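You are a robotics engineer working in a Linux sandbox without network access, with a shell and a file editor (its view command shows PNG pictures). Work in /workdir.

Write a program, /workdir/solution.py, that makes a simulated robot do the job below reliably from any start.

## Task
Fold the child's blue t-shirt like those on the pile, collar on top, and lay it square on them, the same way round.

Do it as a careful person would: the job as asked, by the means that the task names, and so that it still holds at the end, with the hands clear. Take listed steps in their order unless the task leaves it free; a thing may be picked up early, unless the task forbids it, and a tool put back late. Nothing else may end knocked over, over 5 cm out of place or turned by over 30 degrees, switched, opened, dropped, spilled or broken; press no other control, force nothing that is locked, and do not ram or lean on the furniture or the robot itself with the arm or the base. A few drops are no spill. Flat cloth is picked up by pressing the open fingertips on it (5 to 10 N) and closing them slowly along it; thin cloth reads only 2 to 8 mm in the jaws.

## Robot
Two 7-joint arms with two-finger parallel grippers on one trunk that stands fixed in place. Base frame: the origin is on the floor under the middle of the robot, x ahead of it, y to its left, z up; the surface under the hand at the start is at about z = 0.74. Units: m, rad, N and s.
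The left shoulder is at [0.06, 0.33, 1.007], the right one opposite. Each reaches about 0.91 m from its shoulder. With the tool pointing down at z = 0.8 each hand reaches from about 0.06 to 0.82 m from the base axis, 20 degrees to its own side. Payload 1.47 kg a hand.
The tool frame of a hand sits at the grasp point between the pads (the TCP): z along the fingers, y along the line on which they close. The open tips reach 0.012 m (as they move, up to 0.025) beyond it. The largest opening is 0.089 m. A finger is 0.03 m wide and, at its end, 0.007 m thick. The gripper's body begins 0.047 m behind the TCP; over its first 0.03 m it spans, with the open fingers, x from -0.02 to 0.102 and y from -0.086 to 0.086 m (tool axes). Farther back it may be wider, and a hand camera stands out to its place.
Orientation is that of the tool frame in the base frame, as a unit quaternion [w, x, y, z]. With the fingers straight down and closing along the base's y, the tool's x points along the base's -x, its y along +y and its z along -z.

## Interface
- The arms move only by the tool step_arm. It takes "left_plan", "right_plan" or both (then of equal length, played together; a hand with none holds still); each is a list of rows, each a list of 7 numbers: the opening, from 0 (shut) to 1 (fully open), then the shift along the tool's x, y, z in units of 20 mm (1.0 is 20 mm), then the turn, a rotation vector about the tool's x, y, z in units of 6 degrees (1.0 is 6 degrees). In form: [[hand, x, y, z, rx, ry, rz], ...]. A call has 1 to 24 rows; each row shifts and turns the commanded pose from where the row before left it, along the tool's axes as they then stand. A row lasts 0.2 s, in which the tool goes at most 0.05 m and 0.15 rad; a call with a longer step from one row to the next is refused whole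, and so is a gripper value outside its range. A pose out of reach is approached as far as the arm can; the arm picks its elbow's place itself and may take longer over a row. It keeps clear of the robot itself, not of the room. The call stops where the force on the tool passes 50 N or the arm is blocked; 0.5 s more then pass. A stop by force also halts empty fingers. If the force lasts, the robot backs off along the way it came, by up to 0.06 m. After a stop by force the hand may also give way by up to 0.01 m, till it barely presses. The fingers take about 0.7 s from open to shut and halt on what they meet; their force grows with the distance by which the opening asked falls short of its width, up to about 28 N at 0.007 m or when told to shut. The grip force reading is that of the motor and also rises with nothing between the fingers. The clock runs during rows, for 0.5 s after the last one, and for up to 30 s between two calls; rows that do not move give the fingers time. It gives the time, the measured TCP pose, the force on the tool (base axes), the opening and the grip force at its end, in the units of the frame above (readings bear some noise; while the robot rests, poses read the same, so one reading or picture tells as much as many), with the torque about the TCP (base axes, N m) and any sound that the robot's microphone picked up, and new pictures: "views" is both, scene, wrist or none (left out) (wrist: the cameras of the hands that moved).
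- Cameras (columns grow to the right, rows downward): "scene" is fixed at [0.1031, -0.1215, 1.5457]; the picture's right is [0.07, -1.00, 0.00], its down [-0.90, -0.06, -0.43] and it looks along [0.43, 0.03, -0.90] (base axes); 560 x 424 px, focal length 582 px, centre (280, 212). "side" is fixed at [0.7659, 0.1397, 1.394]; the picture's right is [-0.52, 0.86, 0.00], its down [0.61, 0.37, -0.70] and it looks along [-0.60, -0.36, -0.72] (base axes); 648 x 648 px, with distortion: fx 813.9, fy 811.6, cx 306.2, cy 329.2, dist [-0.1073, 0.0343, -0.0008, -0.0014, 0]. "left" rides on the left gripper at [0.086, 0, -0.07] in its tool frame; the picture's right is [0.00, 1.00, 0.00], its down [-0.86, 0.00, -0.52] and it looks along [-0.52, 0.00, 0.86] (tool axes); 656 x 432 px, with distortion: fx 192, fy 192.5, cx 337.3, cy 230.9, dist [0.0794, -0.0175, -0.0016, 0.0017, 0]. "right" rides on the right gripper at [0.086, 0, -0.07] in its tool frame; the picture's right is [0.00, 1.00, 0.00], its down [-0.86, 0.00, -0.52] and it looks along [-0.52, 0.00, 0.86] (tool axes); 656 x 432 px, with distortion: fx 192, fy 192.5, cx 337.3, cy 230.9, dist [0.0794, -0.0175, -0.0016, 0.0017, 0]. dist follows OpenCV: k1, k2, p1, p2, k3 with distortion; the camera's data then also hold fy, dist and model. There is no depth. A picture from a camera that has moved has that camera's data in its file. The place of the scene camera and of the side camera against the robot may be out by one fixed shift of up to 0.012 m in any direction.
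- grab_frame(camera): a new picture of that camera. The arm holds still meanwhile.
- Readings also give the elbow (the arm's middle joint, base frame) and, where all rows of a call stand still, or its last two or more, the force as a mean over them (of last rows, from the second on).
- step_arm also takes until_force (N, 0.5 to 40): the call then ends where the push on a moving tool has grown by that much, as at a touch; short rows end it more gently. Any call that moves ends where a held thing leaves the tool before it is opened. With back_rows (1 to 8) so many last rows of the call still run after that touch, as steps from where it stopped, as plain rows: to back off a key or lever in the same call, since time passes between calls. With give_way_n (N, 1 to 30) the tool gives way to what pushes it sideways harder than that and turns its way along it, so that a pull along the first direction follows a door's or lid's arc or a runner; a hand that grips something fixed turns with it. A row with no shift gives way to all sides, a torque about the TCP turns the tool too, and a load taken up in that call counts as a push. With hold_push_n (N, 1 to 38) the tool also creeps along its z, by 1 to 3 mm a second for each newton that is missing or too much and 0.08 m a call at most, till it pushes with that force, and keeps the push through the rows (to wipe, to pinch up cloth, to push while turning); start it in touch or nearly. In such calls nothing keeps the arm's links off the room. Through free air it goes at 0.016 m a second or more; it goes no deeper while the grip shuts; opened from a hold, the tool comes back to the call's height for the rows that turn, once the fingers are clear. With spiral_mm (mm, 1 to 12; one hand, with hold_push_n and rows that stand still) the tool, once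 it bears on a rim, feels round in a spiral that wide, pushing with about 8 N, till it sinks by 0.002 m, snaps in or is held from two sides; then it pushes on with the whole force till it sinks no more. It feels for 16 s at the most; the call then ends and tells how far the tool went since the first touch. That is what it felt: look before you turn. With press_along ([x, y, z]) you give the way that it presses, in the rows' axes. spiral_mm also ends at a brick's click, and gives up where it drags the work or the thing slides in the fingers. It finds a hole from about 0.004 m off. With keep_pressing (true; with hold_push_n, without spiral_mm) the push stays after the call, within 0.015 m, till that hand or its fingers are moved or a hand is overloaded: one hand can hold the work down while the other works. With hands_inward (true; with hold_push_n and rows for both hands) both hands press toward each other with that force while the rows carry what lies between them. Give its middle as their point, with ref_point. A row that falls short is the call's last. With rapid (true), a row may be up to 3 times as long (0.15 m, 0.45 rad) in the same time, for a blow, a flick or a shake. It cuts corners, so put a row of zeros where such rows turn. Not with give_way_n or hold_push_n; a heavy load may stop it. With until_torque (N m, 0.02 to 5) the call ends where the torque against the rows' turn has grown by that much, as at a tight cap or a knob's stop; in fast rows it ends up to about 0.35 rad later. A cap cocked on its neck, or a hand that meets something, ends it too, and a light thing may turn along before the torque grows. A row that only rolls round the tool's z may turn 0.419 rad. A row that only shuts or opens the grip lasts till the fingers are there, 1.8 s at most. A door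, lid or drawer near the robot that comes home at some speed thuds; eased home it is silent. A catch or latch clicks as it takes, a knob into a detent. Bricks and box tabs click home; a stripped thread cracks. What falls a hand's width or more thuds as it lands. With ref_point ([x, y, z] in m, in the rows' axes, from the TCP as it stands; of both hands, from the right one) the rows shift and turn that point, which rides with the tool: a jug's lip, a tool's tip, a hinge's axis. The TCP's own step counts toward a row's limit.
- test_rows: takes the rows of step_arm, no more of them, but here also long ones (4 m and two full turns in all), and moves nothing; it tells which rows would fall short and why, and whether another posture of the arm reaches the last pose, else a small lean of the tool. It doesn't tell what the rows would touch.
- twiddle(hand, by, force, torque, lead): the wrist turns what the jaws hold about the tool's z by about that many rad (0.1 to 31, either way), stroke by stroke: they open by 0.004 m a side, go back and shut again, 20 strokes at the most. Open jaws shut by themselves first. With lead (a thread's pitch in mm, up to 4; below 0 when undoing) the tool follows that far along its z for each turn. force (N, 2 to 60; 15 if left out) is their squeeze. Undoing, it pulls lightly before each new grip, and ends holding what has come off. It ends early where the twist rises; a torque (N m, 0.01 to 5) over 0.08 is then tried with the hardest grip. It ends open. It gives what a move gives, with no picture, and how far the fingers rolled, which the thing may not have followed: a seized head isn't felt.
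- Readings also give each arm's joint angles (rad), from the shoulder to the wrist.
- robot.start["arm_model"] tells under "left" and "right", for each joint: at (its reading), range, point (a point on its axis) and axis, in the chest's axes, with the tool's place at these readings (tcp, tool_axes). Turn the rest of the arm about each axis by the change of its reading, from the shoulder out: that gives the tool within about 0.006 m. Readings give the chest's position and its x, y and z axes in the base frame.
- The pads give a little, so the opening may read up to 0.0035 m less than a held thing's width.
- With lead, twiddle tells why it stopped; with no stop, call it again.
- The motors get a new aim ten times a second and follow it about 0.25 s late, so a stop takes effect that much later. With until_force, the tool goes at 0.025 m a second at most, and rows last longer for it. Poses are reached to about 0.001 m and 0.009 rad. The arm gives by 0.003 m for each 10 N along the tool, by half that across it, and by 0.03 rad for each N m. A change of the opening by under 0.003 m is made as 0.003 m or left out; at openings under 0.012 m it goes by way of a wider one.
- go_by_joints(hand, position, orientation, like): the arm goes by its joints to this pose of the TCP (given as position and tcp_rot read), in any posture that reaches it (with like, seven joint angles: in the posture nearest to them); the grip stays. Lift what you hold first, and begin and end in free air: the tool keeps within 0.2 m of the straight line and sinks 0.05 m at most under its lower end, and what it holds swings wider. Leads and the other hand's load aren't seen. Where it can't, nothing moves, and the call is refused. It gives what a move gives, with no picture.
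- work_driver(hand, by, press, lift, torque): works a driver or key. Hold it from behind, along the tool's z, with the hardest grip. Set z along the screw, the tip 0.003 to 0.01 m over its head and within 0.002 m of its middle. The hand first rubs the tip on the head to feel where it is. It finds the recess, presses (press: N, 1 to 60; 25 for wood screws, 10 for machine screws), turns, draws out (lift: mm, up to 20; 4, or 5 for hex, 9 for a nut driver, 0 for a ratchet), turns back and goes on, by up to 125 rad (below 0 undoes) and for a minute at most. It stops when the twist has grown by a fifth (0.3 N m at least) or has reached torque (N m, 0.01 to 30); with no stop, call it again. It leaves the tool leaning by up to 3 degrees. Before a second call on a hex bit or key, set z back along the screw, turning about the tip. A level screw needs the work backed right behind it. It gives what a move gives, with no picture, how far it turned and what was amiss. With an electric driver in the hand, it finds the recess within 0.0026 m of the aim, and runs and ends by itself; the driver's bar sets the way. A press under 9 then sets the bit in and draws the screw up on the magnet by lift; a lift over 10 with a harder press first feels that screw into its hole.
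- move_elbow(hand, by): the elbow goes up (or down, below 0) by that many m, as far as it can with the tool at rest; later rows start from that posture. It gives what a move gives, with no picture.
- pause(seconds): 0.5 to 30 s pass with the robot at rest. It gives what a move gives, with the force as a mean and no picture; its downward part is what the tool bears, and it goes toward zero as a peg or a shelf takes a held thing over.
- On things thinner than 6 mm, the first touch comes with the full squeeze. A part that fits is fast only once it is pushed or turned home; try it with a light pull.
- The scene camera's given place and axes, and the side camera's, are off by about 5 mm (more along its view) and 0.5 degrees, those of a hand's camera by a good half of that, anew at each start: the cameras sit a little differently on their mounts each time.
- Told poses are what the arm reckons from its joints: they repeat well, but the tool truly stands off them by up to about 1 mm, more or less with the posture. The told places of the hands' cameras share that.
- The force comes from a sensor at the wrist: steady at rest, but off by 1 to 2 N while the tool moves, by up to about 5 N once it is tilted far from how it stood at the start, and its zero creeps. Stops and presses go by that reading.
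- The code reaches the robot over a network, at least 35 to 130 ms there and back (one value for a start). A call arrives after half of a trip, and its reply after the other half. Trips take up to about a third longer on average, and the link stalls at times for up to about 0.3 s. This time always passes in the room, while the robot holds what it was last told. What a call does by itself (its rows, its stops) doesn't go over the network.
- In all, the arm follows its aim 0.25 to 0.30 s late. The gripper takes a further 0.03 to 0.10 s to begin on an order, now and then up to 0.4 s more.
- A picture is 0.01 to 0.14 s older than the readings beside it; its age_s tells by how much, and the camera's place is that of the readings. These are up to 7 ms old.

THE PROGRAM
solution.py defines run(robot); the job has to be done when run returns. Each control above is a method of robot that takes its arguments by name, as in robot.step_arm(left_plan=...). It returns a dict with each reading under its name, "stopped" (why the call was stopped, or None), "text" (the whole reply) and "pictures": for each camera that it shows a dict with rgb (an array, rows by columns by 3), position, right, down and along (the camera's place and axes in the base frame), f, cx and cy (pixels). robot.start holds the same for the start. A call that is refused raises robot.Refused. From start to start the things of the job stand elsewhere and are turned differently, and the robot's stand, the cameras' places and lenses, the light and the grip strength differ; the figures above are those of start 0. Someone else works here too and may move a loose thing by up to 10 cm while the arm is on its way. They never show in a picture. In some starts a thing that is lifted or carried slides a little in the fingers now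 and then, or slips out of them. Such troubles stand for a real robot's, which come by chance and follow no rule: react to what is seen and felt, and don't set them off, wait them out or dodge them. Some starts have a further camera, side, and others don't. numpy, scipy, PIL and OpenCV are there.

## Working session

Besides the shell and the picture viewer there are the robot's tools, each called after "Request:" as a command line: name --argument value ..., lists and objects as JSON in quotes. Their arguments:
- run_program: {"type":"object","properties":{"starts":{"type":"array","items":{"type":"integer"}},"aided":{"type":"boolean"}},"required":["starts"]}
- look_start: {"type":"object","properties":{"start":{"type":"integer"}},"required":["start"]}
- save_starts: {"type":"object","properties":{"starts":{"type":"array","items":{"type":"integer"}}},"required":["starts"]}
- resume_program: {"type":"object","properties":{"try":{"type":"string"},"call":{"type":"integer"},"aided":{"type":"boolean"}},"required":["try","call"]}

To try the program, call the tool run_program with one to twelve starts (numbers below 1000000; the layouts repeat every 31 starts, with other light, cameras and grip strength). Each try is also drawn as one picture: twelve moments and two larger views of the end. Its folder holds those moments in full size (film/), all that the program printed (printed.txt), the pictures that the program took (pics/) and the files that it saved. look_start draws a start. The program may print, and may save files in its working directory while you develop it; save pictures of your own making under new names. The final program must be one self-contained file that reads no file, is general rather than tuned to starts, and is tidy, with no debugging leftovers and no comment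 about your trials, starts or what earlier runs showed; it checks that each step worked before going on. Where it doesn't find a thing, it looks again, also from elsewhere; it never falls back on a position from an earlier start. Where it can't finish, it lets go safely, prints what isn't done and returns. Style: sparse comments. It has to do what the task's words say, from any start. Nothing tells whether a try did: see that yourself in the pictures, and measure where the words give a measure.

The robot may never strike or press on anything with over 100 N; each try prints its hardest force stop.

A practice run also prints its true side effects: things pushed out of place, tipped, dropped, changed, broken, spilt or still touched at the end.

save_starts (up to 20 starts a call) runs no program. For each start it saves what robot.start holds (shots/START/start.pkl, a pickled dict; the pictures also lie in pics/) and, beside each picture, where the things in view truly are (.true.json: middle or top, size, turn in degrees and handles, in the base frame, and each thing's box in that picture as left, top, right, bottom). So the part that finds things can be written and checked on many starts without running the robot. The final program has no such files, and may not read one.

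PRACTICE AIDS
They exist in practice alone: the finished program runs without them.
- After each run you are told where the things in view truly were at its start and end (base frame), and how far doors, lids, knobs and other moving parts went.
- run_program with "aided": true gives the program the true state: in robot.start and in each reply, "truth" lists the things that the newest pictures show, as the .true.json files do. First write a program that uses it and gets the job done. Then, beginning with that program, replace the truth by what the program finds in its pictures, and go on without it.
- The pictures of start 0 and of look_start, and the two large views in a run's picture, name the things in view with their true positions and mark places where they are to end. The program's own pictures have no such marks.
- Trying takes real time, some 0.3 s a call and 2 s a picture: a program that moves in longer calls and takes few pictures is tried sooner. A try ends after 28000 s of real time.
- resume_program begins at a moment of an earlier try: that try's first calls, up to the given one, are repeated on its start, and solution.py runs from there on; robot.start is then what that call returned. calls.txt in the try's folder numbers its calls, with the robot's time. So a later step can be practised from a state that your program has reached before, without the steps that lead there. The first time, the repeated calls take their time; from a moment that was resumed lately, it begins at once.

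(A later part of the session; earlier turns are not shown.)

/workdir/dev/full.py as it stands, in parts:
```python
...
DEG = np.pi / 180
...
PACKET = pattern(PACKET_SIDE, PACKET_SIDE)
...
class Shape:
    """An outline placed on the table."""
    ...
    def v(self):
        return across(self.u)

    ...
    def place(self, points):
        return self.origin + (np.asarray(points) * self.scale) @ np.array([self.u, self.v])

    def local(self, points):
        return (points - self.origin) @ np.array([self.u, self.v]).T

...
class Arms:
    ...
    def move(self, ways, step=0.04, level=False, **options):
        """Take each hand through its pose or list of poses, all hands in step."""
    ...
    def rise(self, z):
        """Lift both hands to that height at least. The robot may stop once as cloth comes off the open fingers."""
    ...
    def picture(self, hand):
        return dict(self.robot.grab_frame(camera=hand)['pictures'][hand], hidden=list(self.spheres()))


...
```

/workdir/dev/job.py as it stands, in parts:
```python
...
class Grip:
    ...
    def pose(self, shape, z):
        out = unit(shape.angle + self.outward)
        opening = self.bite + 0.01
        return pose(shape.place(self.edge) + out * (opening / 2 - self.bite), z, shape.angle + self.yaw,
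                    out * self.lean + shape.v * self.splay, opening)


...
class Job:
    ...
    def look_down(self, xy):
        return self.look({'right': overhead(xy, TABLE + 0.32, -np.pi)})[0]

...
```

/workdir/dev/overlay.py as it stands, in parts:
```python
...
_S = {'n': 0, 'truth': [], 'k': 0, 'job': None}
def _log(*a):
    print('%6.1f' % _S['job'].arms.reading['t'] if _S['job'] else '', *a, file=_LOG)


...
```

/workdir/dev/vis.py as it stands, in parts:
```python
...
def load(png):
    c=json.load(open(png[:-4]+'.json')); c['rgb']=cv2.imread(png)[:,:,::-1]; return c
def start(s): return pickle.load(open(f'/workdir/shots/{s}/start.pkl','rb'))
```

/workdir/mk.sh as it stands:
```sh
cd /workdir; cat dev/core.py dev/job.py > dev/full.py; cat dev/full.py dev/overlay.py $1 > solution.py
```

View /workdir/out/m.png

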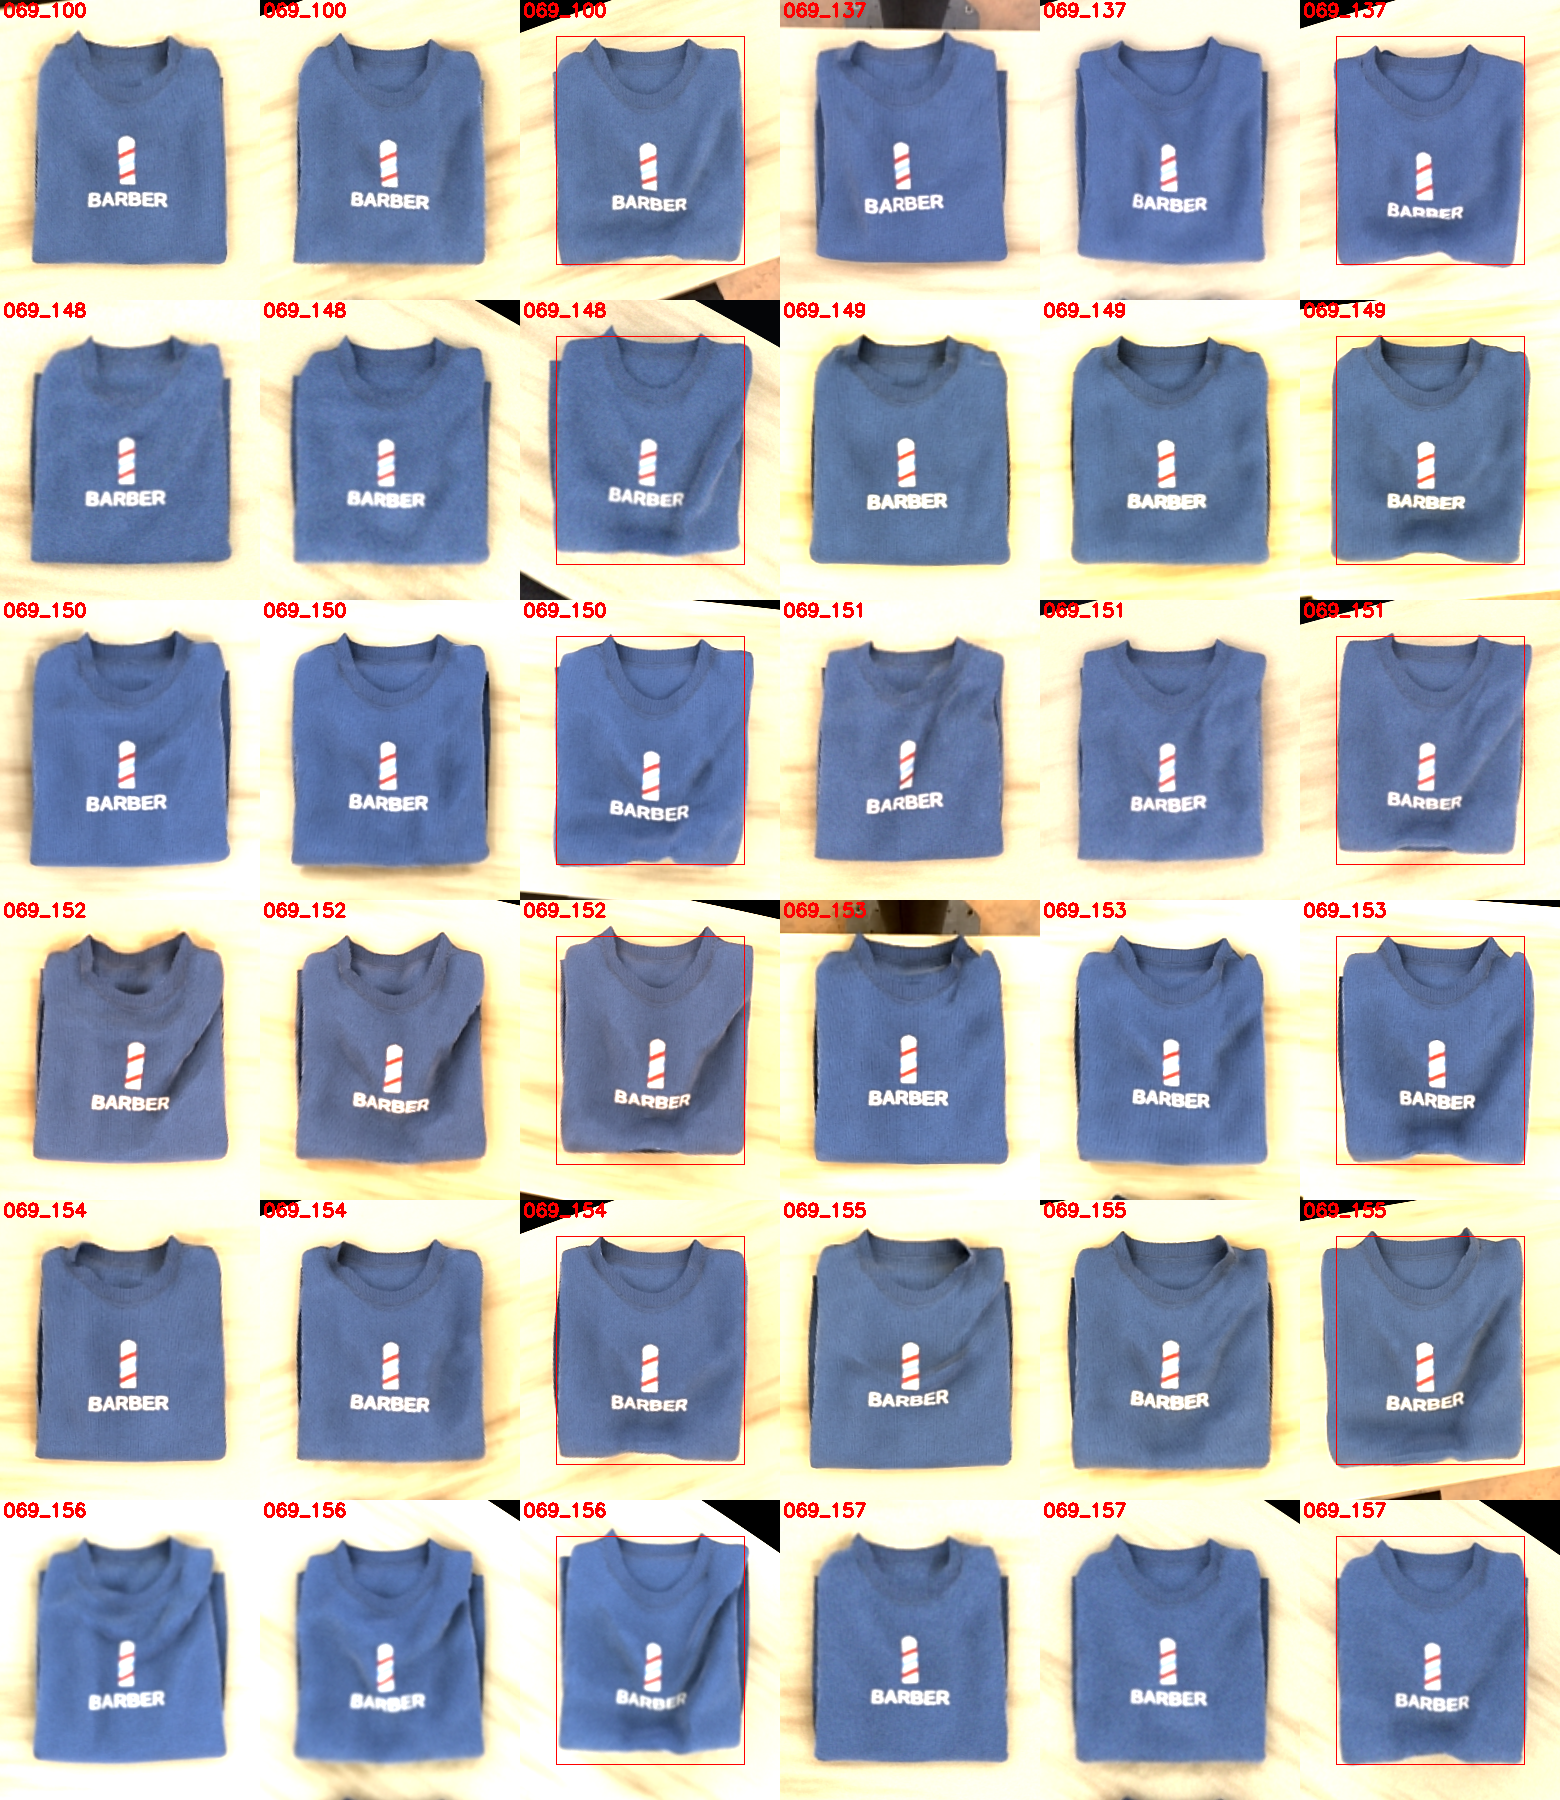

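```bash
cd /workdir; ls runs/069_start150 runs/069_start150/film | head -80; tail -25 runs/069_start150/log.txt | cut -c1-220
```

```text
runs/069_start150:
calls.txt
film
film.png
fit001.png
fit002.png
fit003.png
fit004.png
fit005.png
fit006.png
fit007.png
fit008.png
fit009.png
fit010.png
fit011.png
fit012.png
fit013.png
fit014.png
fit015.png
fit016.png
fit017.png
fit018.png
fit019.png
fit020.png
fit021.png
fit022.png
fit023.png
fit024.png
fit025.png
fit026.png
fit027.png
fit028.png
h001.pkl
h002.pkl
h003.pkl
h004.pkl
h005.pkl
h006.pkl
h007.pkl
h008.pkl
h009.pkl
h010.pkl
h011.pkl
h012.pkl
h013.pkl
h014.pkl
h015.pkl
h016.pkl
h017.pkl
h018.pkl
h019.pkl
h020.pkl
h021.pkl
h022.pkl
h023.pkl
h024.pkl
h025.pkl
h026.pkl
h027.pkl
h028.pkl
h029.pkl
h030.pkl
h031.pkl
h032.pkl
h033.pkl
h034.pkl
h035.pkl
h036.pkl
h037.pkl
h038.pkl
h039.pkl
log.txt
pics
printed.txt
solution.py

runs/069_start150/film:
00_0s.png
01_11s.png
02_29s.png
 135.7       call 83 r tip [0.409, 0.004, 0.736] F [-0.8, -0.1, 5.3] w 0.0893 j3 -0.3 
 141.2       call 84 r tip [0.492, 0.024, 0.734] F [-0.5, 0.0, 6.0] w 0.0901 j3 -0.7 
 145.2       call 85 r tip [0.631, -0.237, 0.734] F [1.3, 1.0, 7.0] w 0.0901 j3 -0.7 
 146.4       call 86 r tip [0.629, -0.238, 0.822] F [0.3, -0.3, -0.5] w 0.0889 j3 -0.8 stopped in row 3 (right hand): the held thing left the tool; the commanded pose is now the measured one
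 149.9    fit 24 pics [33] (0.380 -0.260) 5.4 size 0.217 0.180 h 0.777 mis [0.095, 0.01, 0.0] 
 149.9   pile (0.380 -0.260) 5.4 size 0.217 0.180 h 0.777
 149.9      T own [[0.73, -0.185], [0.736, -0.262], [0.687, -0.182], [0.677, -0.271]] cor [[0.537, -0.145], [0.561, -0.334], [0.761, -0.31], [0.741, -0.132]] top 0.77 neck [0.761, -0.22, 0.742]
 152.7    fit 25 pics [34] (0.656 -0.225) 5.6 size 0.227 0.194 h 0.755 mis [0.064, 0.002, 0.0] 
 152.7   packet (0.656 -0.225) 5.6 size 0.227 0.194 h 0.755
 152.7      T own [[0.73, -0.185], [0.736, -0.262], [0.687, -0.182], [0.677, -0.271]] cor [[0.537, -0.145], [0.561, -0.334], [0.761, -0.31], [0.741, -0.132]] top 0.77 neck [0.761, -0.22, 0.742]
 152.7 > set_behind_pile
 156.5    fit 26 pics [35] (0.660 -0.227) 5.6 size 0.227 0.194 h 0.755 mis [0.12, 0.039, 0.004] 
 156.5    inplace pic 36 (0.380 -0.260) 5.4 size 0.217 0.180 h 0.777 [0.0, 0.25, 0.32, 0.38, 0.31]
 156.5 > draw_onto_pile
 159.9       call 96 r tip [0.561, -0.238, 0.743] F [-4.5, -0.8, 12.1] w 0.0471 j3 -0.7 
 159.9    fit 27 pics [37] (0.660 -0.227) 5.6 size 0.227 0.194 h 0.755 mis [0.072, 0.0, 0.0] 
 162.8       call 98 r tip [0.584, -0.235, 0.743] F [-2.2, -0.7, 8.7] w 0.0072 j3 -0.7 
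 165.7       call 99 r tip [0.451, -0.254, 0.863] F [0.3, 0.5, 0.3] w 0.0049 j3 -2.3 
 165.7      T own [[0.554, -0.208], [0.56, -0.286], [0.518, -0.205], [0.514, -0.294]] cor [[0.4, -0.186], [0.416, -0.331], [0.591, -0.331], [0.567, -0.157]] top 0.885 neck [0.588, -0.243, 0.742]
 165.7    steer -5.0 pic 38 before 7 true neck [208.0, -2.0]
 168.6       call 101 r tip [0.303, -0.269, 0.804] F [-0.1, 0.1, 0.2] w 0.0046 j3 -2.2 
 173.6      T own [[0.455, -0.224], [0.458, -0.298], [0.411, -0.219], [0.399, -0.308]] cor [[0.26, -0.186], [0.279, -0.355], [0.478, -0.35], [0.453, -0.16]] top 0.831 neck [0.482, -0.26, 0.783]
 173.6    fit 28 pics [39] (0.380 -0.260) 5.4 size 0.217 0.180 h 0.795 mis [0.145, 0.028, 0.002] 
 173.6    overhang -0.003 0.008
 173.6      T own [[0.455, -0.224], [0.458, -0.298], [0.411, -0.219], [0.399, -0.308]] cor [[0.26, -0.186], [0.279, -0.355], [0.478, -0.35], [0.453, -0.16]] top 0.831 neck [0.482, -0.26, 0.783]
```

View /workdir/runs/069_start150/film.png

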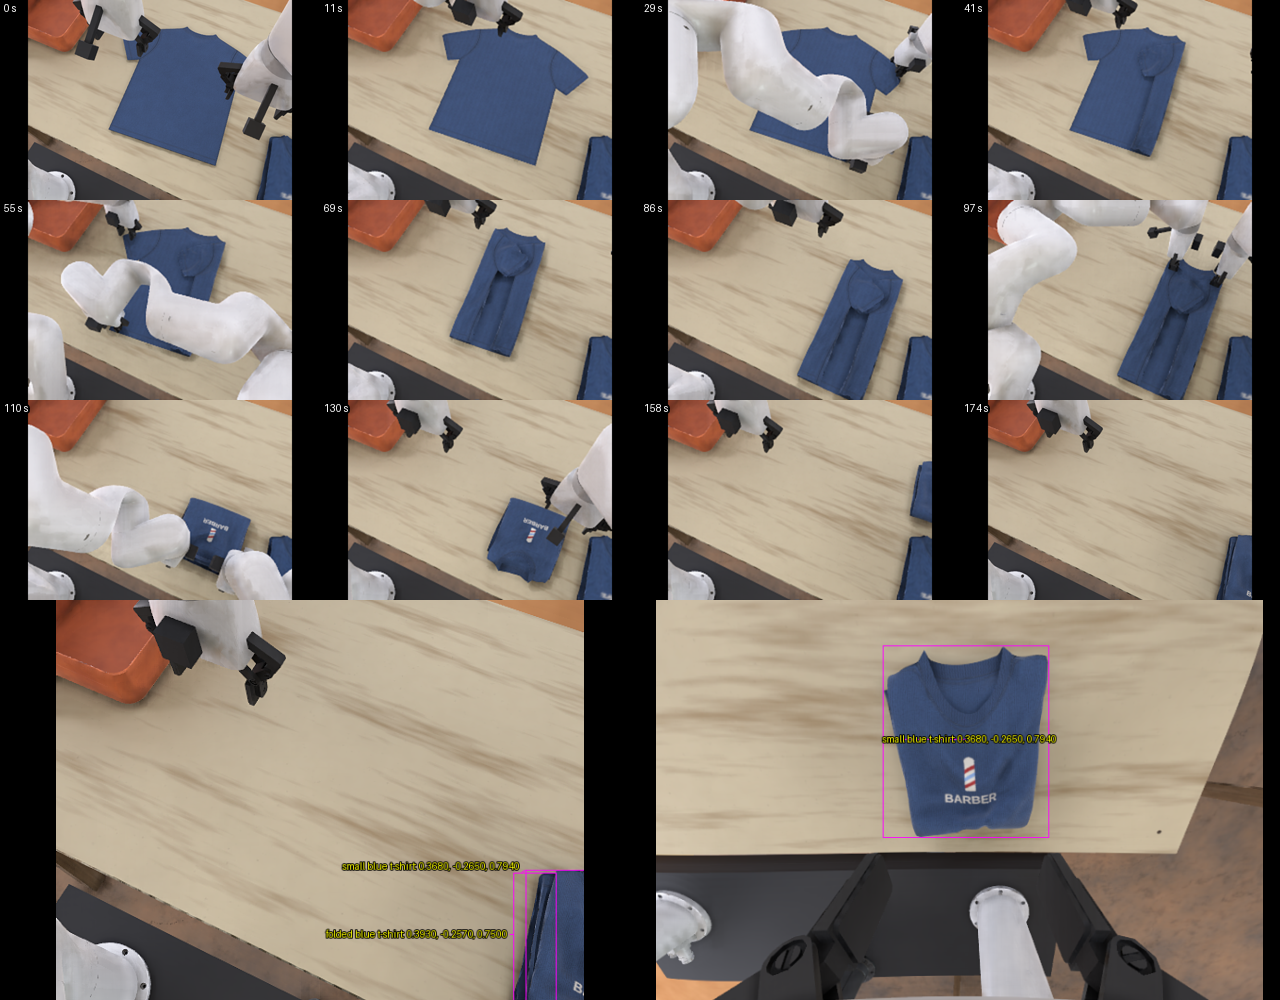

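```bash
cd /workdir; ls runs/069_start150/pics | tail -5; ls runs/069_start150/film; python - <<'E'
import cv2,glob,numpy as np
ims=[]
for s in (150,137,155,149,153,156):
    f=sorted(glob.glob(f'/workdir/runs/069_start{s}/pics/*right.png'))[-1]
    im=cv2.imread(f)[30:290,210:440]; im=cv2.resize(im,None,fx=2.4,fy=2.4,interpolation=cv2.INTER_CUBIC)
    m=np.median(im[200:400,180:380].reshape(-1,3),axis=0); im=np.uint8(np.clip((im-m)*2+m*125/m.mean(),0,255)); cv2.putText(im,str(s),(5,25),0,1,(0,0,255),2); ims.append(im)
cv2.imwrite('out/z.png',np.vstack([np.hstack(ims[:3]),np.hstack(ims[3:])]))
E
```

```text
124_right.png
127_right.json
127_right.png
132_right.json
132_right.png
00_0s.png
01_11s.png
02_29s.png
03_41s.png
04_55s.png
05_69s.png
06_86s.png
07_97s.png
08_110s.png
09_130s.png
10_158s.png
11_174s.png
```

View /workdir/out/z.png

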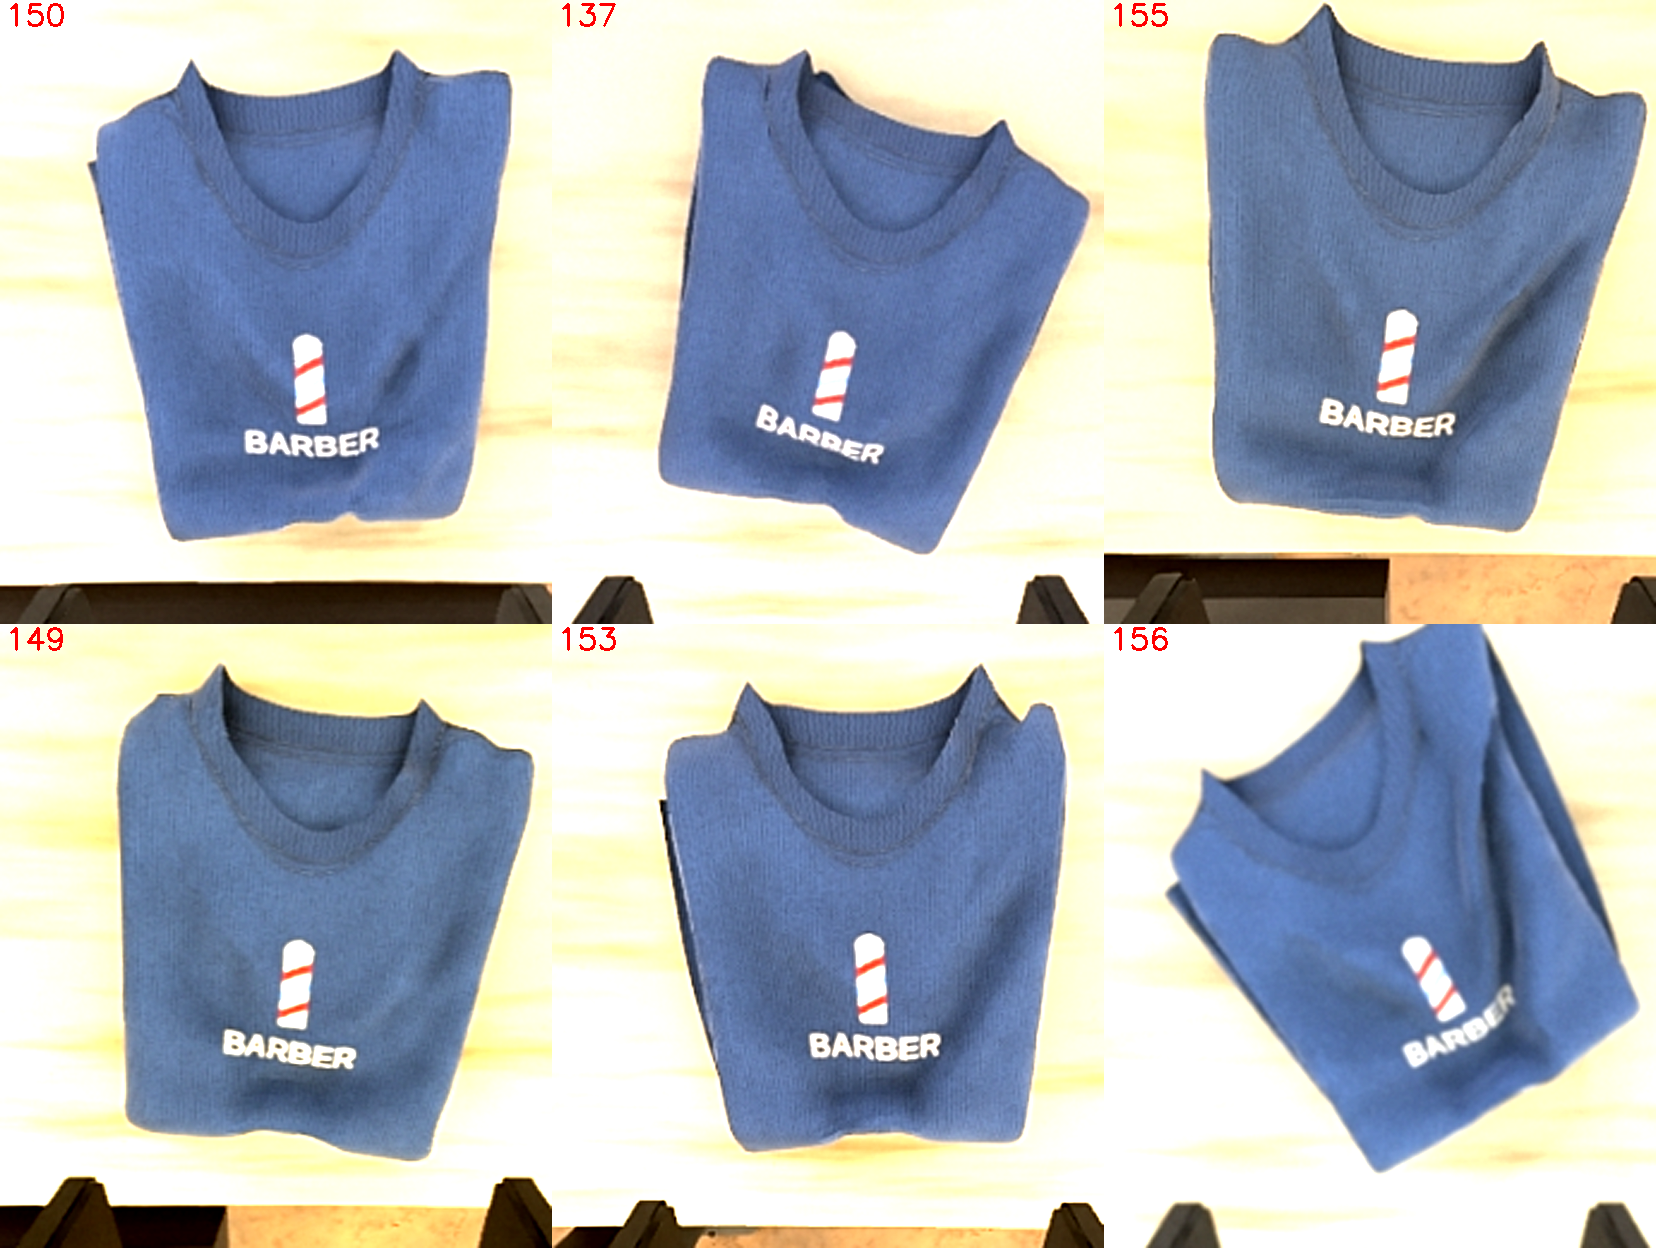

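```bash
cd /workdir; cat dev/t1.py; tail -8 runs/069_start150/calls.txt | cut -c1-200; tail -8 runs/069_start137/calls.txt | cut -c1-200;  tail -8 runs/069_start155/calls.txt | cut -c1-200; ls runs | cut -c1-3 | uniq -c | awk '{printf "%s:%s ",$2,$1}'; ls runs/069_start137/pics | grep -c side; python - <<'E'
import pickle,glob
for s in range(31):
    try: st=pickle.load(open(f'/workdir/shots/{s}/start.pkl','rb')); print(s,[ (k,[round(x,2) for x in v['position']]) for k,v in st['pictures'].items() if k in('scene','side')])
    except Exception as e: print(s,e)
E
```

```text
def setup(robot, pile, packet):
    j = Job(robot); _S['job'] = j
    j.pile = Shape(PACKET, np.array(pile[:2]), pile[2] * DEG, np.array([0.218 / 0.22, 1]), 0.769)
    j.packet = Shape(PACKET, np.array(packet[:2]), packet[2] * DEG, np.ones(2), 0.755)
    return j

def snap(j, *cams):
    for c in cams:
        j.arms.picture(c) if c in SIDE else j.arms.robot.grab_frame(camera=c)

def state(j, tag=''):
    j.arms.picture('right')
    for t in _S['truth']:
        if 'neck' in t:
            L = lambda p: np.round(j.pile.local(np.array(p)[..., :2]) * 1000).astype(int).tolist()
            c = np.array(t['corners']); c = c[np.argsort(j.pile.local(c[:, :2])[:, 0])]
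            _log('  ST', tag, 'hand', L(j.arms.pose('right')), 'w %.4f' % j.arms.width('right'), 'centre', L(t['centre']), 'neck', L(t['neck']), int((t['neck'][2] - TABLE) * 1000), 'hem', L(t['own_corners'][:2]), 'cor', L(c))

COURSE = [(0.25, 0.03, 20), (0.2, 0.06, 25), (0.15, 0.075, 30), (0.1, 0.075, 30), (0.05, 0.06, 30), (0.007, 0.04, 30), (-0.01, 0.02, 30), (0, 0.015, 30)]

def pull(j, dv=0.0, bite=0.031, course=COURSE, steps=True, du=0.005):
    arms, pile = j.arms, j.pile
    packet = j.find_folded(j.packet, 5); state(j, 'staged')
    grip = Grip((-0.11, dv), np.pi, -1.5 * np.pi, bite, 10 * DEG)
    packet = j.hover(packet, {'right': grip}, 0.09)['right']
    j.pinch({'right': packet}, {'right': grip}); state(j, 'pinched')
    u, v = packet.local(arms.pose('right')[:2])
    end = pile.origin + (u + du) * pile.u + v * pile.v
    way = [pose(end + u * pile.u, pile.height + 0.013 + z, pile.angle + grip.yaw, -lean * DEG * pile.u, 0) for u, z, lean in course]
    for p in (way if steps else [way]):
        arms.move({'right': p}, 0.025); state(j)
    p = arms.pose('right')
    arms.move({'right': [shifted(p, -pile.u * back, z, opening) for back, z, opening in
                         ((0.004, 0, 0.022), (0.012, 0, 0.04), (0.024, 0.01, 0.04), (0.036, 0.03, 0.04), (0.04, 0.09, 0.04))]})
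    j.overhang(); state(j, 'end')

S60 = (0.455, -0.367, 3), (0.72, -0.355, 3)
S57 = (0.381, -0.264, 5), (0.65, -0.24, 5)
S62 = (0.36, -0.483, -10), (0.625, -0.53, -10)
S55 = (0.405, -0.435, 29), (0.64, -0.305, 29)

def held(j, course=COURSE, steps=False, step=0.025, end=(-0.071, -0.001)):
    arms, pile = j.arms, j.pile
    arms.opening['right'] = 0
    end = pile.origin + end[0] * pile.u + end[1] * pile.v
    way = [pose(end + u * pile.u, pile.height + 0.013 + z, pile.angle - 1.5 * np.pi, -lean * DEG * pile.u, 0) for u, z, lean in course]
    for p in (way if steps else [way]):
        arms.move({'right': p}, step); state(j)

def steer(j, course, end=(-0.071, -0.001)):
    arms, pile = j.arms, j.pile
    arms.opening['right'] = 0
    end = pile.origin + end[0] * pile.u + end[1] * pile.v
    for u, z, lean, v, yaw, roll in course:
        arms.move({'right': pose(end + u * pile.u + v * pile.v, pile.height + 0.013 + z, pile.angle - 1.5 * np.pi + yaw * DEG, -lean * DEG * pile.u + roll * DEG * pile.v, 0)}, 0.025); state(j)

REL = ((0.004, 0, 0.022), (0.012, 0, 0.04), (0.024, 0.01, 0.04), (0.036, 0.03, 0.04), (0.04, 0.09, 0.04))
def pull2(j, bite=0.031, lean=10, force=6, course=COURSE, du=0.004, rel=REL, rows=8, dv=0.0, extra=0.01, trace=False, frac=(1, 1, 1, 1, 1), fixed=None):
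    arms, pile = j.arms, j.pile
    packet = j.find_folded(j.packet, 5)
    grip = Grip((-0.11, dv), np.pi, -1.5 * np.pi, bite, lean * DEG)
    packet = j.hover(packet, {'right': grip}, 0.09)['right']
    arms.move({'right': grip.pose(packet, TABLE + 0.011)}, step=0.03)
    arms.press(['right'], force)
    p = arms.pose('right'); inward = packet.u * (p[6] - 0.004) / 2
    arms.move({'right': [shifted(p, inward * k, opening=p[6] * (1 - k)) for k in np.minimum(np.arange(1, rows + 2) / rows, 1)]}, hold_push_n=force)
    u, v = packet.local(arms.pose('right')[:2])
    end = pile.origin + (u + du) * pile.u + v * pile.v
    way = lambda pts, st: [pose(end + u * pile.u, pile.height + 0.013 + z, pile.angle + grip.yaw + st, -l * DEG * pile.u, 0) for u, z, l in pts]
    arms.move({'right': way([c for c in course if c[0] >= 0.15], 0)}, 0.025)
    st = j.steering(packet)
    st = st if fixed is None else fixed * DEG
    w = [way([c], st * f)[0] for c, f in zip([c for c in course if c[0] < 0.15], frac)]
    for p in (w if trace else [w]):
        arms.move({'right': p}, 0.025)
        if trace: state(j)
    p = arms.pose('right')
    arms.move({'right': [shifted(p, -pile.u * back, z, opening) for back, z, opening in rel]})
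    j.overhang(); state(j, 'end')
    _log('   top', [t['top_z'] for t in _S['truth'] if 'neck' in t])

S87 = (0.385, -0.538, -7), (0.655, -0.57, -7)
S64 = (0.496, -0.427, 34), (0.72, -0.275, 34)
S69 = (0.376, -0.437, -20), (0.63, -0.53, -20)
S76 = (0.407, -0.443, -7.3), (0.665, -0.477, -8)
S111 = (0.344, -0.430, 3.6), (0.621, -0.415, 4)
S110 = (0.414, -0.395, 2.2), (0.686, -0.389, 2)
101 160.0 s grab_frame
102 162.8 s step_arm
103 165.7 s step_arm
104 165.8 s grab_frame
105 168.6 s step_arm
106 170.4 s step_arm
107 173.6 s step_arm
108 173.8 s grab_frame
121 196.2 s grab_frame
122 198.9 s step_arm
123 202.1 s step_arm
124 202.2 s grab_frame
125 205.0 s step_arm
126 206.8 s step_arm
127 210.6 s step_arm
128 210.7 s grab_frame
98 166.6 s grab_frame
99 169.4 s step_arm
100 172.1 s step_arm
101 172.2 s grab_frame
102 175.2 s step_arm
103 177.2 s step_arm
104 180.9 s step_arm
105 181.0 s grab_frame
003:1 004:1 005:1 006:1 007:1 008:2 009:1 010:1 011:1 012:1 013:1 014:1 015:1 017:4 018:3 019:1 020:1 021:1 022:1 023:8 024:1 025:1 026:12 027:1 028:1 029:1 030:1 031:12 032:1 033:1 034:1 035:1 036:1 037:12 038:1 039:1 040:1 041:1 042:1 043:12 044:1 045:1 046:1 047:1 048:12 049:1 050:1 051:1 052:12 053:1 054:1 055:1 056:12 057:12 058:1 059:1 060:1 061:1 062:1 063:1 064:1 065:1 066:12 067:12 068:12 069:12 2
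0 [('scene', [np.float64(0.1), np.float64(-0.12), np.float64(1.55)]), ('side', [np.float64(0.77), np.float64(0.14), np.float64(1.39)])]
1 [('scene', [np.float64(0.1), np.float64(-0.09), np.float64(1.57)]), ('side', [np.float64(0.82), np.float64(-0.06), np.float64(1.42)])]
2 [('scene', [np.float64(0.61), np.float64(-0.01), np.float64(1.55)]), ('side', [np.float64(0.19), np.float64(0.55), np.float64(1.35)])]
3 [('scene', [np.float64(0.44), np.float64(-0.03), np.float64(1.61)]), ('side', [np.float64(1.0), np.float64(0.24), np.float64(1.69)])]
4 [('scene', [np.float64(0.39), np.float64(-0.02), np.float64(1.6)]), ('side', [np.float64(-0.09), np.float64(-0.5), np.float64(1.74)])]
5 [('scene', [np.float64(0.3), np.float64(-0.03), np.float64(1.58)]), ('side', [np.float64(0.86), np.float64(-0.21), np.float64(1.32)])]
6 [('scene', [np.float64(0.61), np.float64(-0.07), np.float64(1.57)]), ('side', [np.float64(0.1), np.float64(-0.39), np.float64(1.46)])]
7 [('scene', [np.float64(0.39), np.float64(0.02), np.float64(1.62)]), ('side', [np.float64(0.93), np.float64(-0.23), np.float64(1.26)])]
8 [('scene', [np.float64(0.53), np.float64(0.06), np.float64(1.58)]), ('side', [np.float64(1.14), np.float64(-0.41), np.float64(1.42)])]
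9 [('scene', [np.float64(0.29), np.float64(0.05), np.float64(1.57)]), ('side', [np.float64(0.95), np.float64(0.3), np.float64(1.68)])]
10 [('scene', [np.float64(0.1), np.float64(0.13), np.float64(1.54)]), ('side', [np.float64(0.93), np.float64(0.06), np.float64(1.27)])]
11 [('scene', [np.float64(0.37), np.float64(-0.12), np.float64(1.57)]), ('side', [np.float64(1.02), np.float64(0.17), np.float64(1.65)])]
12 [('scene', [np.float64(0.09), np.float64(-0.09), np.float64(1.54)]), ('side', [np.float64(0.73), np.float64(0.29), np.float64(1.42)])]
13 [('scene', [np.float64(0.61), np.float64(0.07), np.float64(1.54)]), ('side', [np.float64(0.7), np.float64(-0.64), np.float64(1.56)])]
14 [('scene', [np.float64(0.52), np.float64(-0.1), np.float64(1.54)]), ('side', [np.float64(1.17), np.float64(0.12), np.float64(1.49)])]
15 [('scene', [np.float64(0.11), np.float64(0.08), np.float64(1.54)]), ('side', [np.float64(0.69), np.float64(0.45), np.float64(1.38)])]
16 [('scene', [np.float64(0.25), np.float64(-0.11), np.float64(1.59)]), ('side', [np.float64(0.95), np.float64(-0.08), np.float64(1.25)])]
17 [('scene', [np.float64(0.59), np.float64(0.12), np.float64(1.55)]), ('side', [np.float64(-0.03), np.float64(0.48), np.float64(1.32)])]
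18 [('scene', [np.float64(0.46), np.float64(-0.0), np.float64(1.67)]), ('side', [np.float64(0.83), np.float64(0.38), np.float64(1.37)])]
19 [('scene', [np.float64(0.5), np.float64(-0.05), np.float64(1.57)]), ('side', [np.float64(1.02), np.float64(0.37), np.float64(1.61)])]
20 [('scene', [np.float64(0.14), np.float64(-0.08), np.float64(1.57)]), ('side', [np.float64(0.9), np.float64(-0.21), np.float64(1.25)])]
21 [('scene', [np.float64(0.1), np.float64(0.19), np.float64(1.56)]), ('side', [np.float64(0.8), np.float64(0.04), np.float64(1.46)])]
22 [('scene', [np.float64(0.51), np.float64(0.03), np.float64(1.57)]), ('side', [np.float64(0.84), np.float64(0.44), np.float64(1.24)])]
23 [('scene', [np.float64(0.47), np.float64(0.12), np.float64(1.62)]), ('side', [np.float64(0.93), np.float64(0.27), np.float64(1.28)])]
24 [('scene', [np.float64(0.62), np.float64(0.12), np.float64(1.57)]), ('side', [np.float64(1.04), np.float64(0.6), np.float64(1.49)])]
25 [('scene', [np.float64(0.57), np.float64(-0.01), np.float64(1.55)]), ('side', [np.float64(0.88), np.float64(-0.55), np.float64(1.68)])]
26 [('scene', [np.float64(0.45), np.float64(0.01), np.float64(1.59)]), ('side', [np.float64(1.15), np.float64(0.24), np.float64(1.57)])]
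27 [('scene', [np.float64(0.47), np.float64(0.1), np.float64(1.62)]), ('side', [np.float64(1.57), np.float64(0.03), np.float64(1.71)])]
28 [('scene', [np.float64(0.28), np.float64(0.01), np.float64(1.62)]), ('side', [np.float64(1.27), np.float64(0.22), np.float64(2.01)])]
29 [('scene', [np.float64(0.55), np.float64(0.16), np.float64(1.58)]), ('side', [np.float64(0.93), np.float64(-0.36), np.float64(1.32)])]
30 [('scene', [np.float64(0.3), np.float64(0.01), np.float64(1.61)]), ('side', [np.float64(0.96), np.float64(-0.04), np.float64(1.25)])]
```

```bash
cd /workdir; cat > dev/t4.py <<'E'
def held4(robot, pile):
    j = Job(robot); _S['job'] = j
    j.pile = Shape(PACKET, np.array(pile[:2]), pile[2] * DEG, np.array([0.218 / 0.22, 1]), pile[3])
    j.arms.opening['right'] = 0
    return j

def state(j, tag=''):
    j.arms.picture('right')
    for t in _S['truth']:
        if 'neck' in t:
            L = lambda p: np.round(j.pile.local(np.array(p)[..., :2]) * 1000).astype(int).tolist()
            c = np.array(t['corners']); c = c[np.argsort(j.pile.local(c[:, :2])[:, 0])]
            _log('  ST', tag, 'hand', L(j.arms.pose('right')), 'z %.0f' % (1000 * (j.arms.pose('right')[2] - 0.782)), 'F', j.arms.reading['right_force'], 'neck', L(t['neck']), 'cor', L(c), 'top %.0f' % (1000 * (t['top_z'] - 0.782)))

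def aside(j):
    pile = j.pile
    j.arms.rise(0.9)
    j.arms.move({'right': pose(pile.place((-0.07, 0.14)), 0.88, pile.angle - 1.5 * np.pi)})
    j.arms.move({'right': pose(pile.place((-0.07, 0.16)), 0.79, pile.angle - 1.5 * np.pi, 15 * DEG * pile.v)})
    state(j, 'aside')
    j.look_down(pile.origin); state(j, 'end')

def rel(j, steps, trace=False):
    p, pile = j.arms.pose('right'), j.pile
    way = [pose(p[:2] - pile.u * back, p[2] + z, p[3], -lean * DEG * pile.u, opening) for back, z, opening, lean in steps]
    for w in (way if trace else [way]):
        j.arms.move({'right': w})
        if trace: state(j)

OLD = ((0.004, 0, 0.022, 30), (0.012, 0, 0.04, 30), (0.024, 0.01, 0.04, 30), (0.036, 0.03, 0.04, 30), (0.04, 0.09, 0.04, 30))
P150 = (0.380, -0.260, 5.4, 0.777)
E
cat > dev/t.py <<'E'
def trial(robot):
    j = held4(robot, P150); state(j, 'held')
    rel(j, OLD, True); aside(j)
E
sh mk.sh "dev/t4.py dev/t.py"; grep -h '  pile (' runs/069_start{137,155,153,149}/log.txt | awk 'NR%3==0'
```

```text
 167.5   pile (0.521 -0.280) -16.0 size 0.219 0.181 h 0.768
 123.5   pile (0.363 -0.483) -9.7 size 0.220 0.182 h 0.774
 123.4   pile (0.452 -0.368) 3.5 size 0.218 0.180 h 0.768
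 122.2   pile (0.391 -0.536) -6.2 size 0.218 0.180 h 0.768
```

Request:
resume_program --try "runs/069_start150" --call 105 --aided true

```text
start 150: the program ran to its end; ended at 182 s after 18 calls; force stops 0; side effects: none; picture: runs/070_start150/film.png
truly, at the start (base frame, m): small blue t-shirt middle [0.537, 0.142, 0.742], its own corners (two of the hem, then the upper outer ends) [[0.324, -0.048, 0.742], [0.29, 0.283, 0.742], [0.625, 0.404, 0.743], [0.677, -0.098, 0.743]], the middle of its top edge [0.739, 0.162, 0.742], 100% lying open; folded blue t-shirt middle [0.381, -0.264, 0.771], turned -85.0 degrees; folded blue t-shirt middle [0.393, -0.257, 0.75], turned -88.0 degrees
truly, at the end (base frame, m): small blue t-shirt middle [0.368, -0.265, 0.794], its own corners (two of the hem, then the upper outer ends) [[0.455, -0.224, 0.79], [0.458, -0.298, 0.79], [0.411, -0.219, 0.796], [0.399, -0.308, 0.795]], the middle of its top edge [0.482, -0.26, 0.783], 27% lying open; folded blue t-shirt middle [0.381, -0.264, 0.771], turned -85.0 degrees; folded blue t-shirt middle [0.393, -0.257, 0.75], turned -88.0 degrees
```

```bash
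cd /workdir; cat > dev/st.sh <<'E'
cd /workdir; d=$(ls -d runs/$1_*); grep -E ' ST |!!|Trace|Error' $d/log.txt | cut -c1-230; cat $d/printed.txt
python - $d <<'P'
import cv2,glob,sys,numpy as np
F=sorted(glob.glob(sys.argv[1]+'/pics/*right.png'))[-int(sys.argv[2]) if len(sys.argv)>2 else -8:]; ims=[]
for f in F:
    im=cv2.imread(f)[20:340,120:540]; im=np.uint8(np.clip(255*(im/255)**0.75,0,255)); ims.append(im)
while len(ims)%4: ims.append(ims[0]*0)
cv2.imwrite('out/z.png',np.vstack([np.hstack(ims[i:i+4]) for i in range(0,len(ims),4)]))
P
E
sh dev/st.sh 070
```

```text
 168.6   ST held hand [-78, -2] z 22 F [-0.1, 0.1, 0.2] neck [102, -10] cor [[-108, -84], [-105, 83], [82, 93], [89, -99]] top 46
 169.5   ST  hand [-81, -1] z 22 F [0.1, -0.4, -0.4] neck [102, -10] cor [[-110, 86], [-109, -85], [82, 93], [89, -99]] top 45
 171.0   ST  hand [-89, -2] z 22 F [0.5, 0.0, -0.7] neck [102, -10] cor [[-112, 85], [-109, -85], [82, 93], [89, -99]] top 44
 172.0   ST  hand [-102, -1] z 32 F [0.6, -0.2, -0.6] neck [102, -10] cor [[-111, 86], [-109, -85], [82, 93], [89, -99]] top 47
 173.0   ST  hand [-114, -1] z 52 F [-0.1, -0.2, -0.2] neck [102, -10] cor [[-112, 86], [-109, -85], [82, 93], [89, -99]] top 50
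 174.1   ST  hand [-117, -2] z 113 F [0.7, -0.2, 0.1] neck [102, -10] cor [[-112, 86], [-109, -85], [82, 93], [89, -99]] top 50
 177.4   ST aside hand [-69, 160] z 9 F [0.9, 0.5, -0.6] neck [102, -10] cor [[-112, 86], [-109, -85], [82, 93], [89, -99]] top 50
 182.1   ST end hand [-62, 6] z 166 F [0.4, 0.1, 0.2] neck [102, -10] cor [[-112, 86], [-109, -85], [82, 93], [89, -99]] top 50
```

View /workdir/out/z.png

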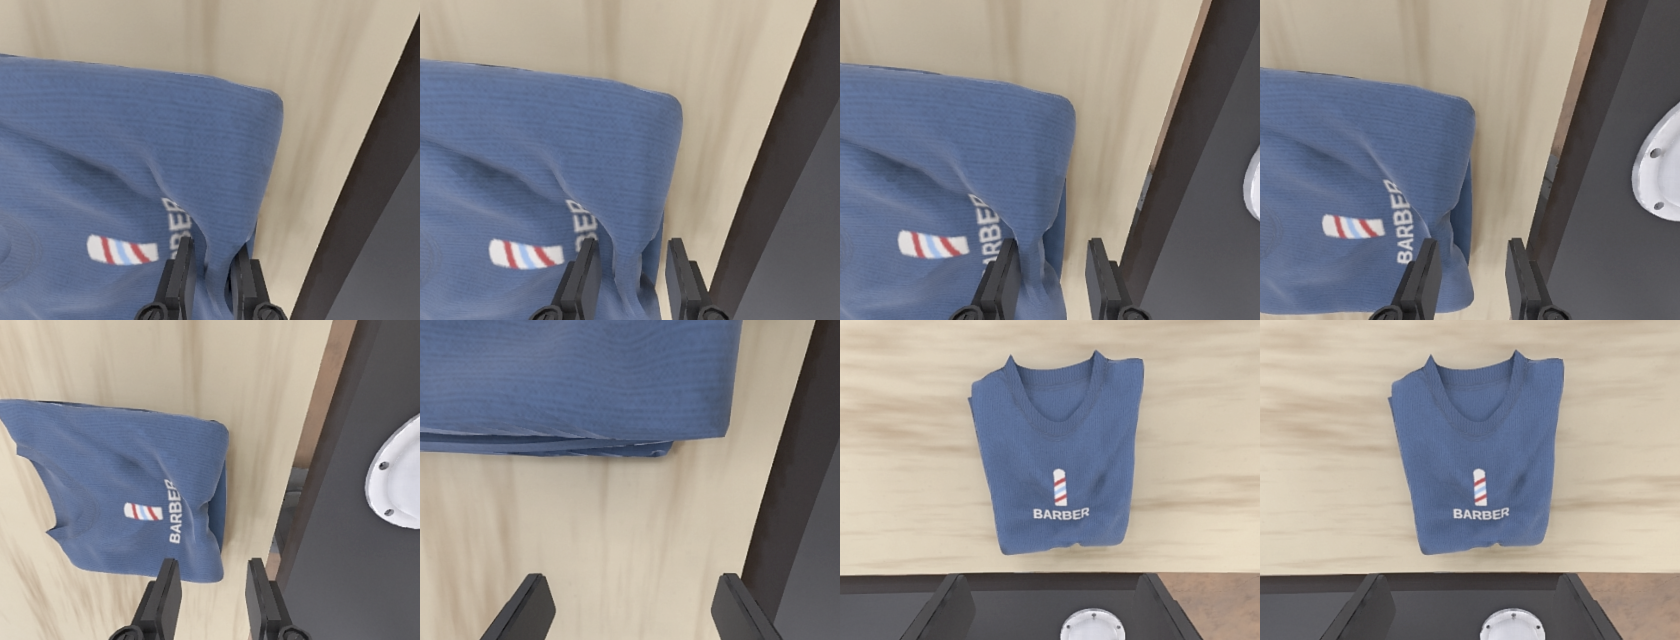

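```bash
cd /workdir; python - <<'E'
p='dev/t4.py'; s=open(p).read()
s=s.replace("""    j.arms.move({'right': pose(pile.place((-0.07, 0.14)), 0.88, pile.angle - 1.5 * np.pi)})
    j.arms.move({'right': pose(pile.place((-0.07, 0.16)), 0.79, pile.angle - 1.5 * np.pi, 15 * DEG * pile.v)})
""","""    j.arms.move({'right': pose(pile.place((-0.07, 0.1)), 0.88, pile.angle - 0.5 * np.pi)})
    j.arms.move({'right': pose(pile.place((-0.07, 0.14)), 0.79, pile.angle - 0.5 * np.pi, 15 * DEG * pile.v)})
""")
open(p,'w').write(s)
E
cat > dev/t.py <<'E'
def trial(robot):
    j = held4(robot, P150)
    rel(j, ((0.004, 0, 0.022, 30), (0.012, -0.003, 0.027, 20), (0.024, -0.006, 0.027, 10), (0.04, -0.006, 0.027, 5), (0.055, -0.003, 0.027, 5), (0.06, 0.09, 0.027, 5)), True); aside(j)
E
sh mk.sh "dev/t4.py dev/t.py"
```

```text
(no output)
```

Request:
resume_program --try "runs/069_start150" --call 105 --aided true

```text
start 150: the program ran to its end; ended at 189 s after 20 calls; force stops 0; side effects: none; picture: runs/071_start150/film.png
truly, at the start (base frame, m): small blue t-shirt middle [0.537, 0.142, 0.742], its own corners (two of the hem, then the upper outer ends) [[0.324, -0.048, 0.742], [0.29, 0.283, 0.742], [0.625, 0.404, 0.743], [0.677, -0.098, 0.743]], the middle of its top edge [0.739, 0.162, 0.742], 100% lying open; folded blue t-shirt middle [0.381, -0.264, 0.771], turned -85.0 degrees; folded blue t-shirt middle [0.393, -0.257, 0.75], turned -88.0 degrees
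truly, at the end (base frame, m): small blue t-shirt middle [0.362, -0.265, 0.793], its own corners (two of the hem, then the upper outer ends) [[0.452, -0.223, 0.792], [0.456, -0.298, 0.791], [0.408, -0.218, 0.793], [0.395, -0.308, 0.795]], the middle of its top edge [0.474, -0.26, 0.785], 27% lying open; folded blue t-shirt middle [0.381, -0.264, 0.771], turned -85.0 degrees; folded blue t-shirt middle [0.393, -0.257, 0.75], turned -88.0 degrees
```

```bash
cd /workdir; sh dev/st.sh 071
```

```text
 169.9   ST  hand [-82, -1] z 22 F [-0.1, -0.2, -0.1] neck [102, -10] cor [[-111, 86], [-109, -85], [82, 93], [89, -99]] top 45
 171.5   ST  hand [-90, -1] z 19 F [-0.1, 0.0, -0.3] neck [102, -10] cor [[-111, 86], [-109, -85], [82, 93], [89, -99]] top 44
 172.4   ST  hand [-101, -2] z 16 F [0.5, -0.4, 0.0] neck [101, -10] cor [[-114, 86], [-110, -85], [82, 93], [87, -97]] top 39
 173.4   ST  hand [-119, -2] z 17 F [0.6, -0.1, -0.5] neck [94, -10] cor [[-117, 87], [-112, -88], [74, -100], [81, 92]] top 42
 174.4   ST  hand [-132, -2] z 20 F [0.3, -0.5, -0.5] neck [92, -10] cor [[-118, 88], [-112, -89], [74, -100], [81, 92]] top 50
 175.7   ST  hand [-139, -1] z 113 F [0.2, -0.3, -0.7] neck [94, -9] cor [[-118, 87], [-111, -89], [74, -100], [81, 93]] top 39
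 183.6   ST aside hand [-69, 140] z 8 F [0.7, 0.2, -0.6] neck [94, -9] cor [[-118, 87], [-111, -89], [74, -100], [81, 93]] top 39
 188.6   ST end hand [-62, 6] z 167 F [0.1, 0.5, 0.5] neck [94, -9] cor [[-118, 87], [-111, -89], [74, -100], [81, 93]] top 39
```

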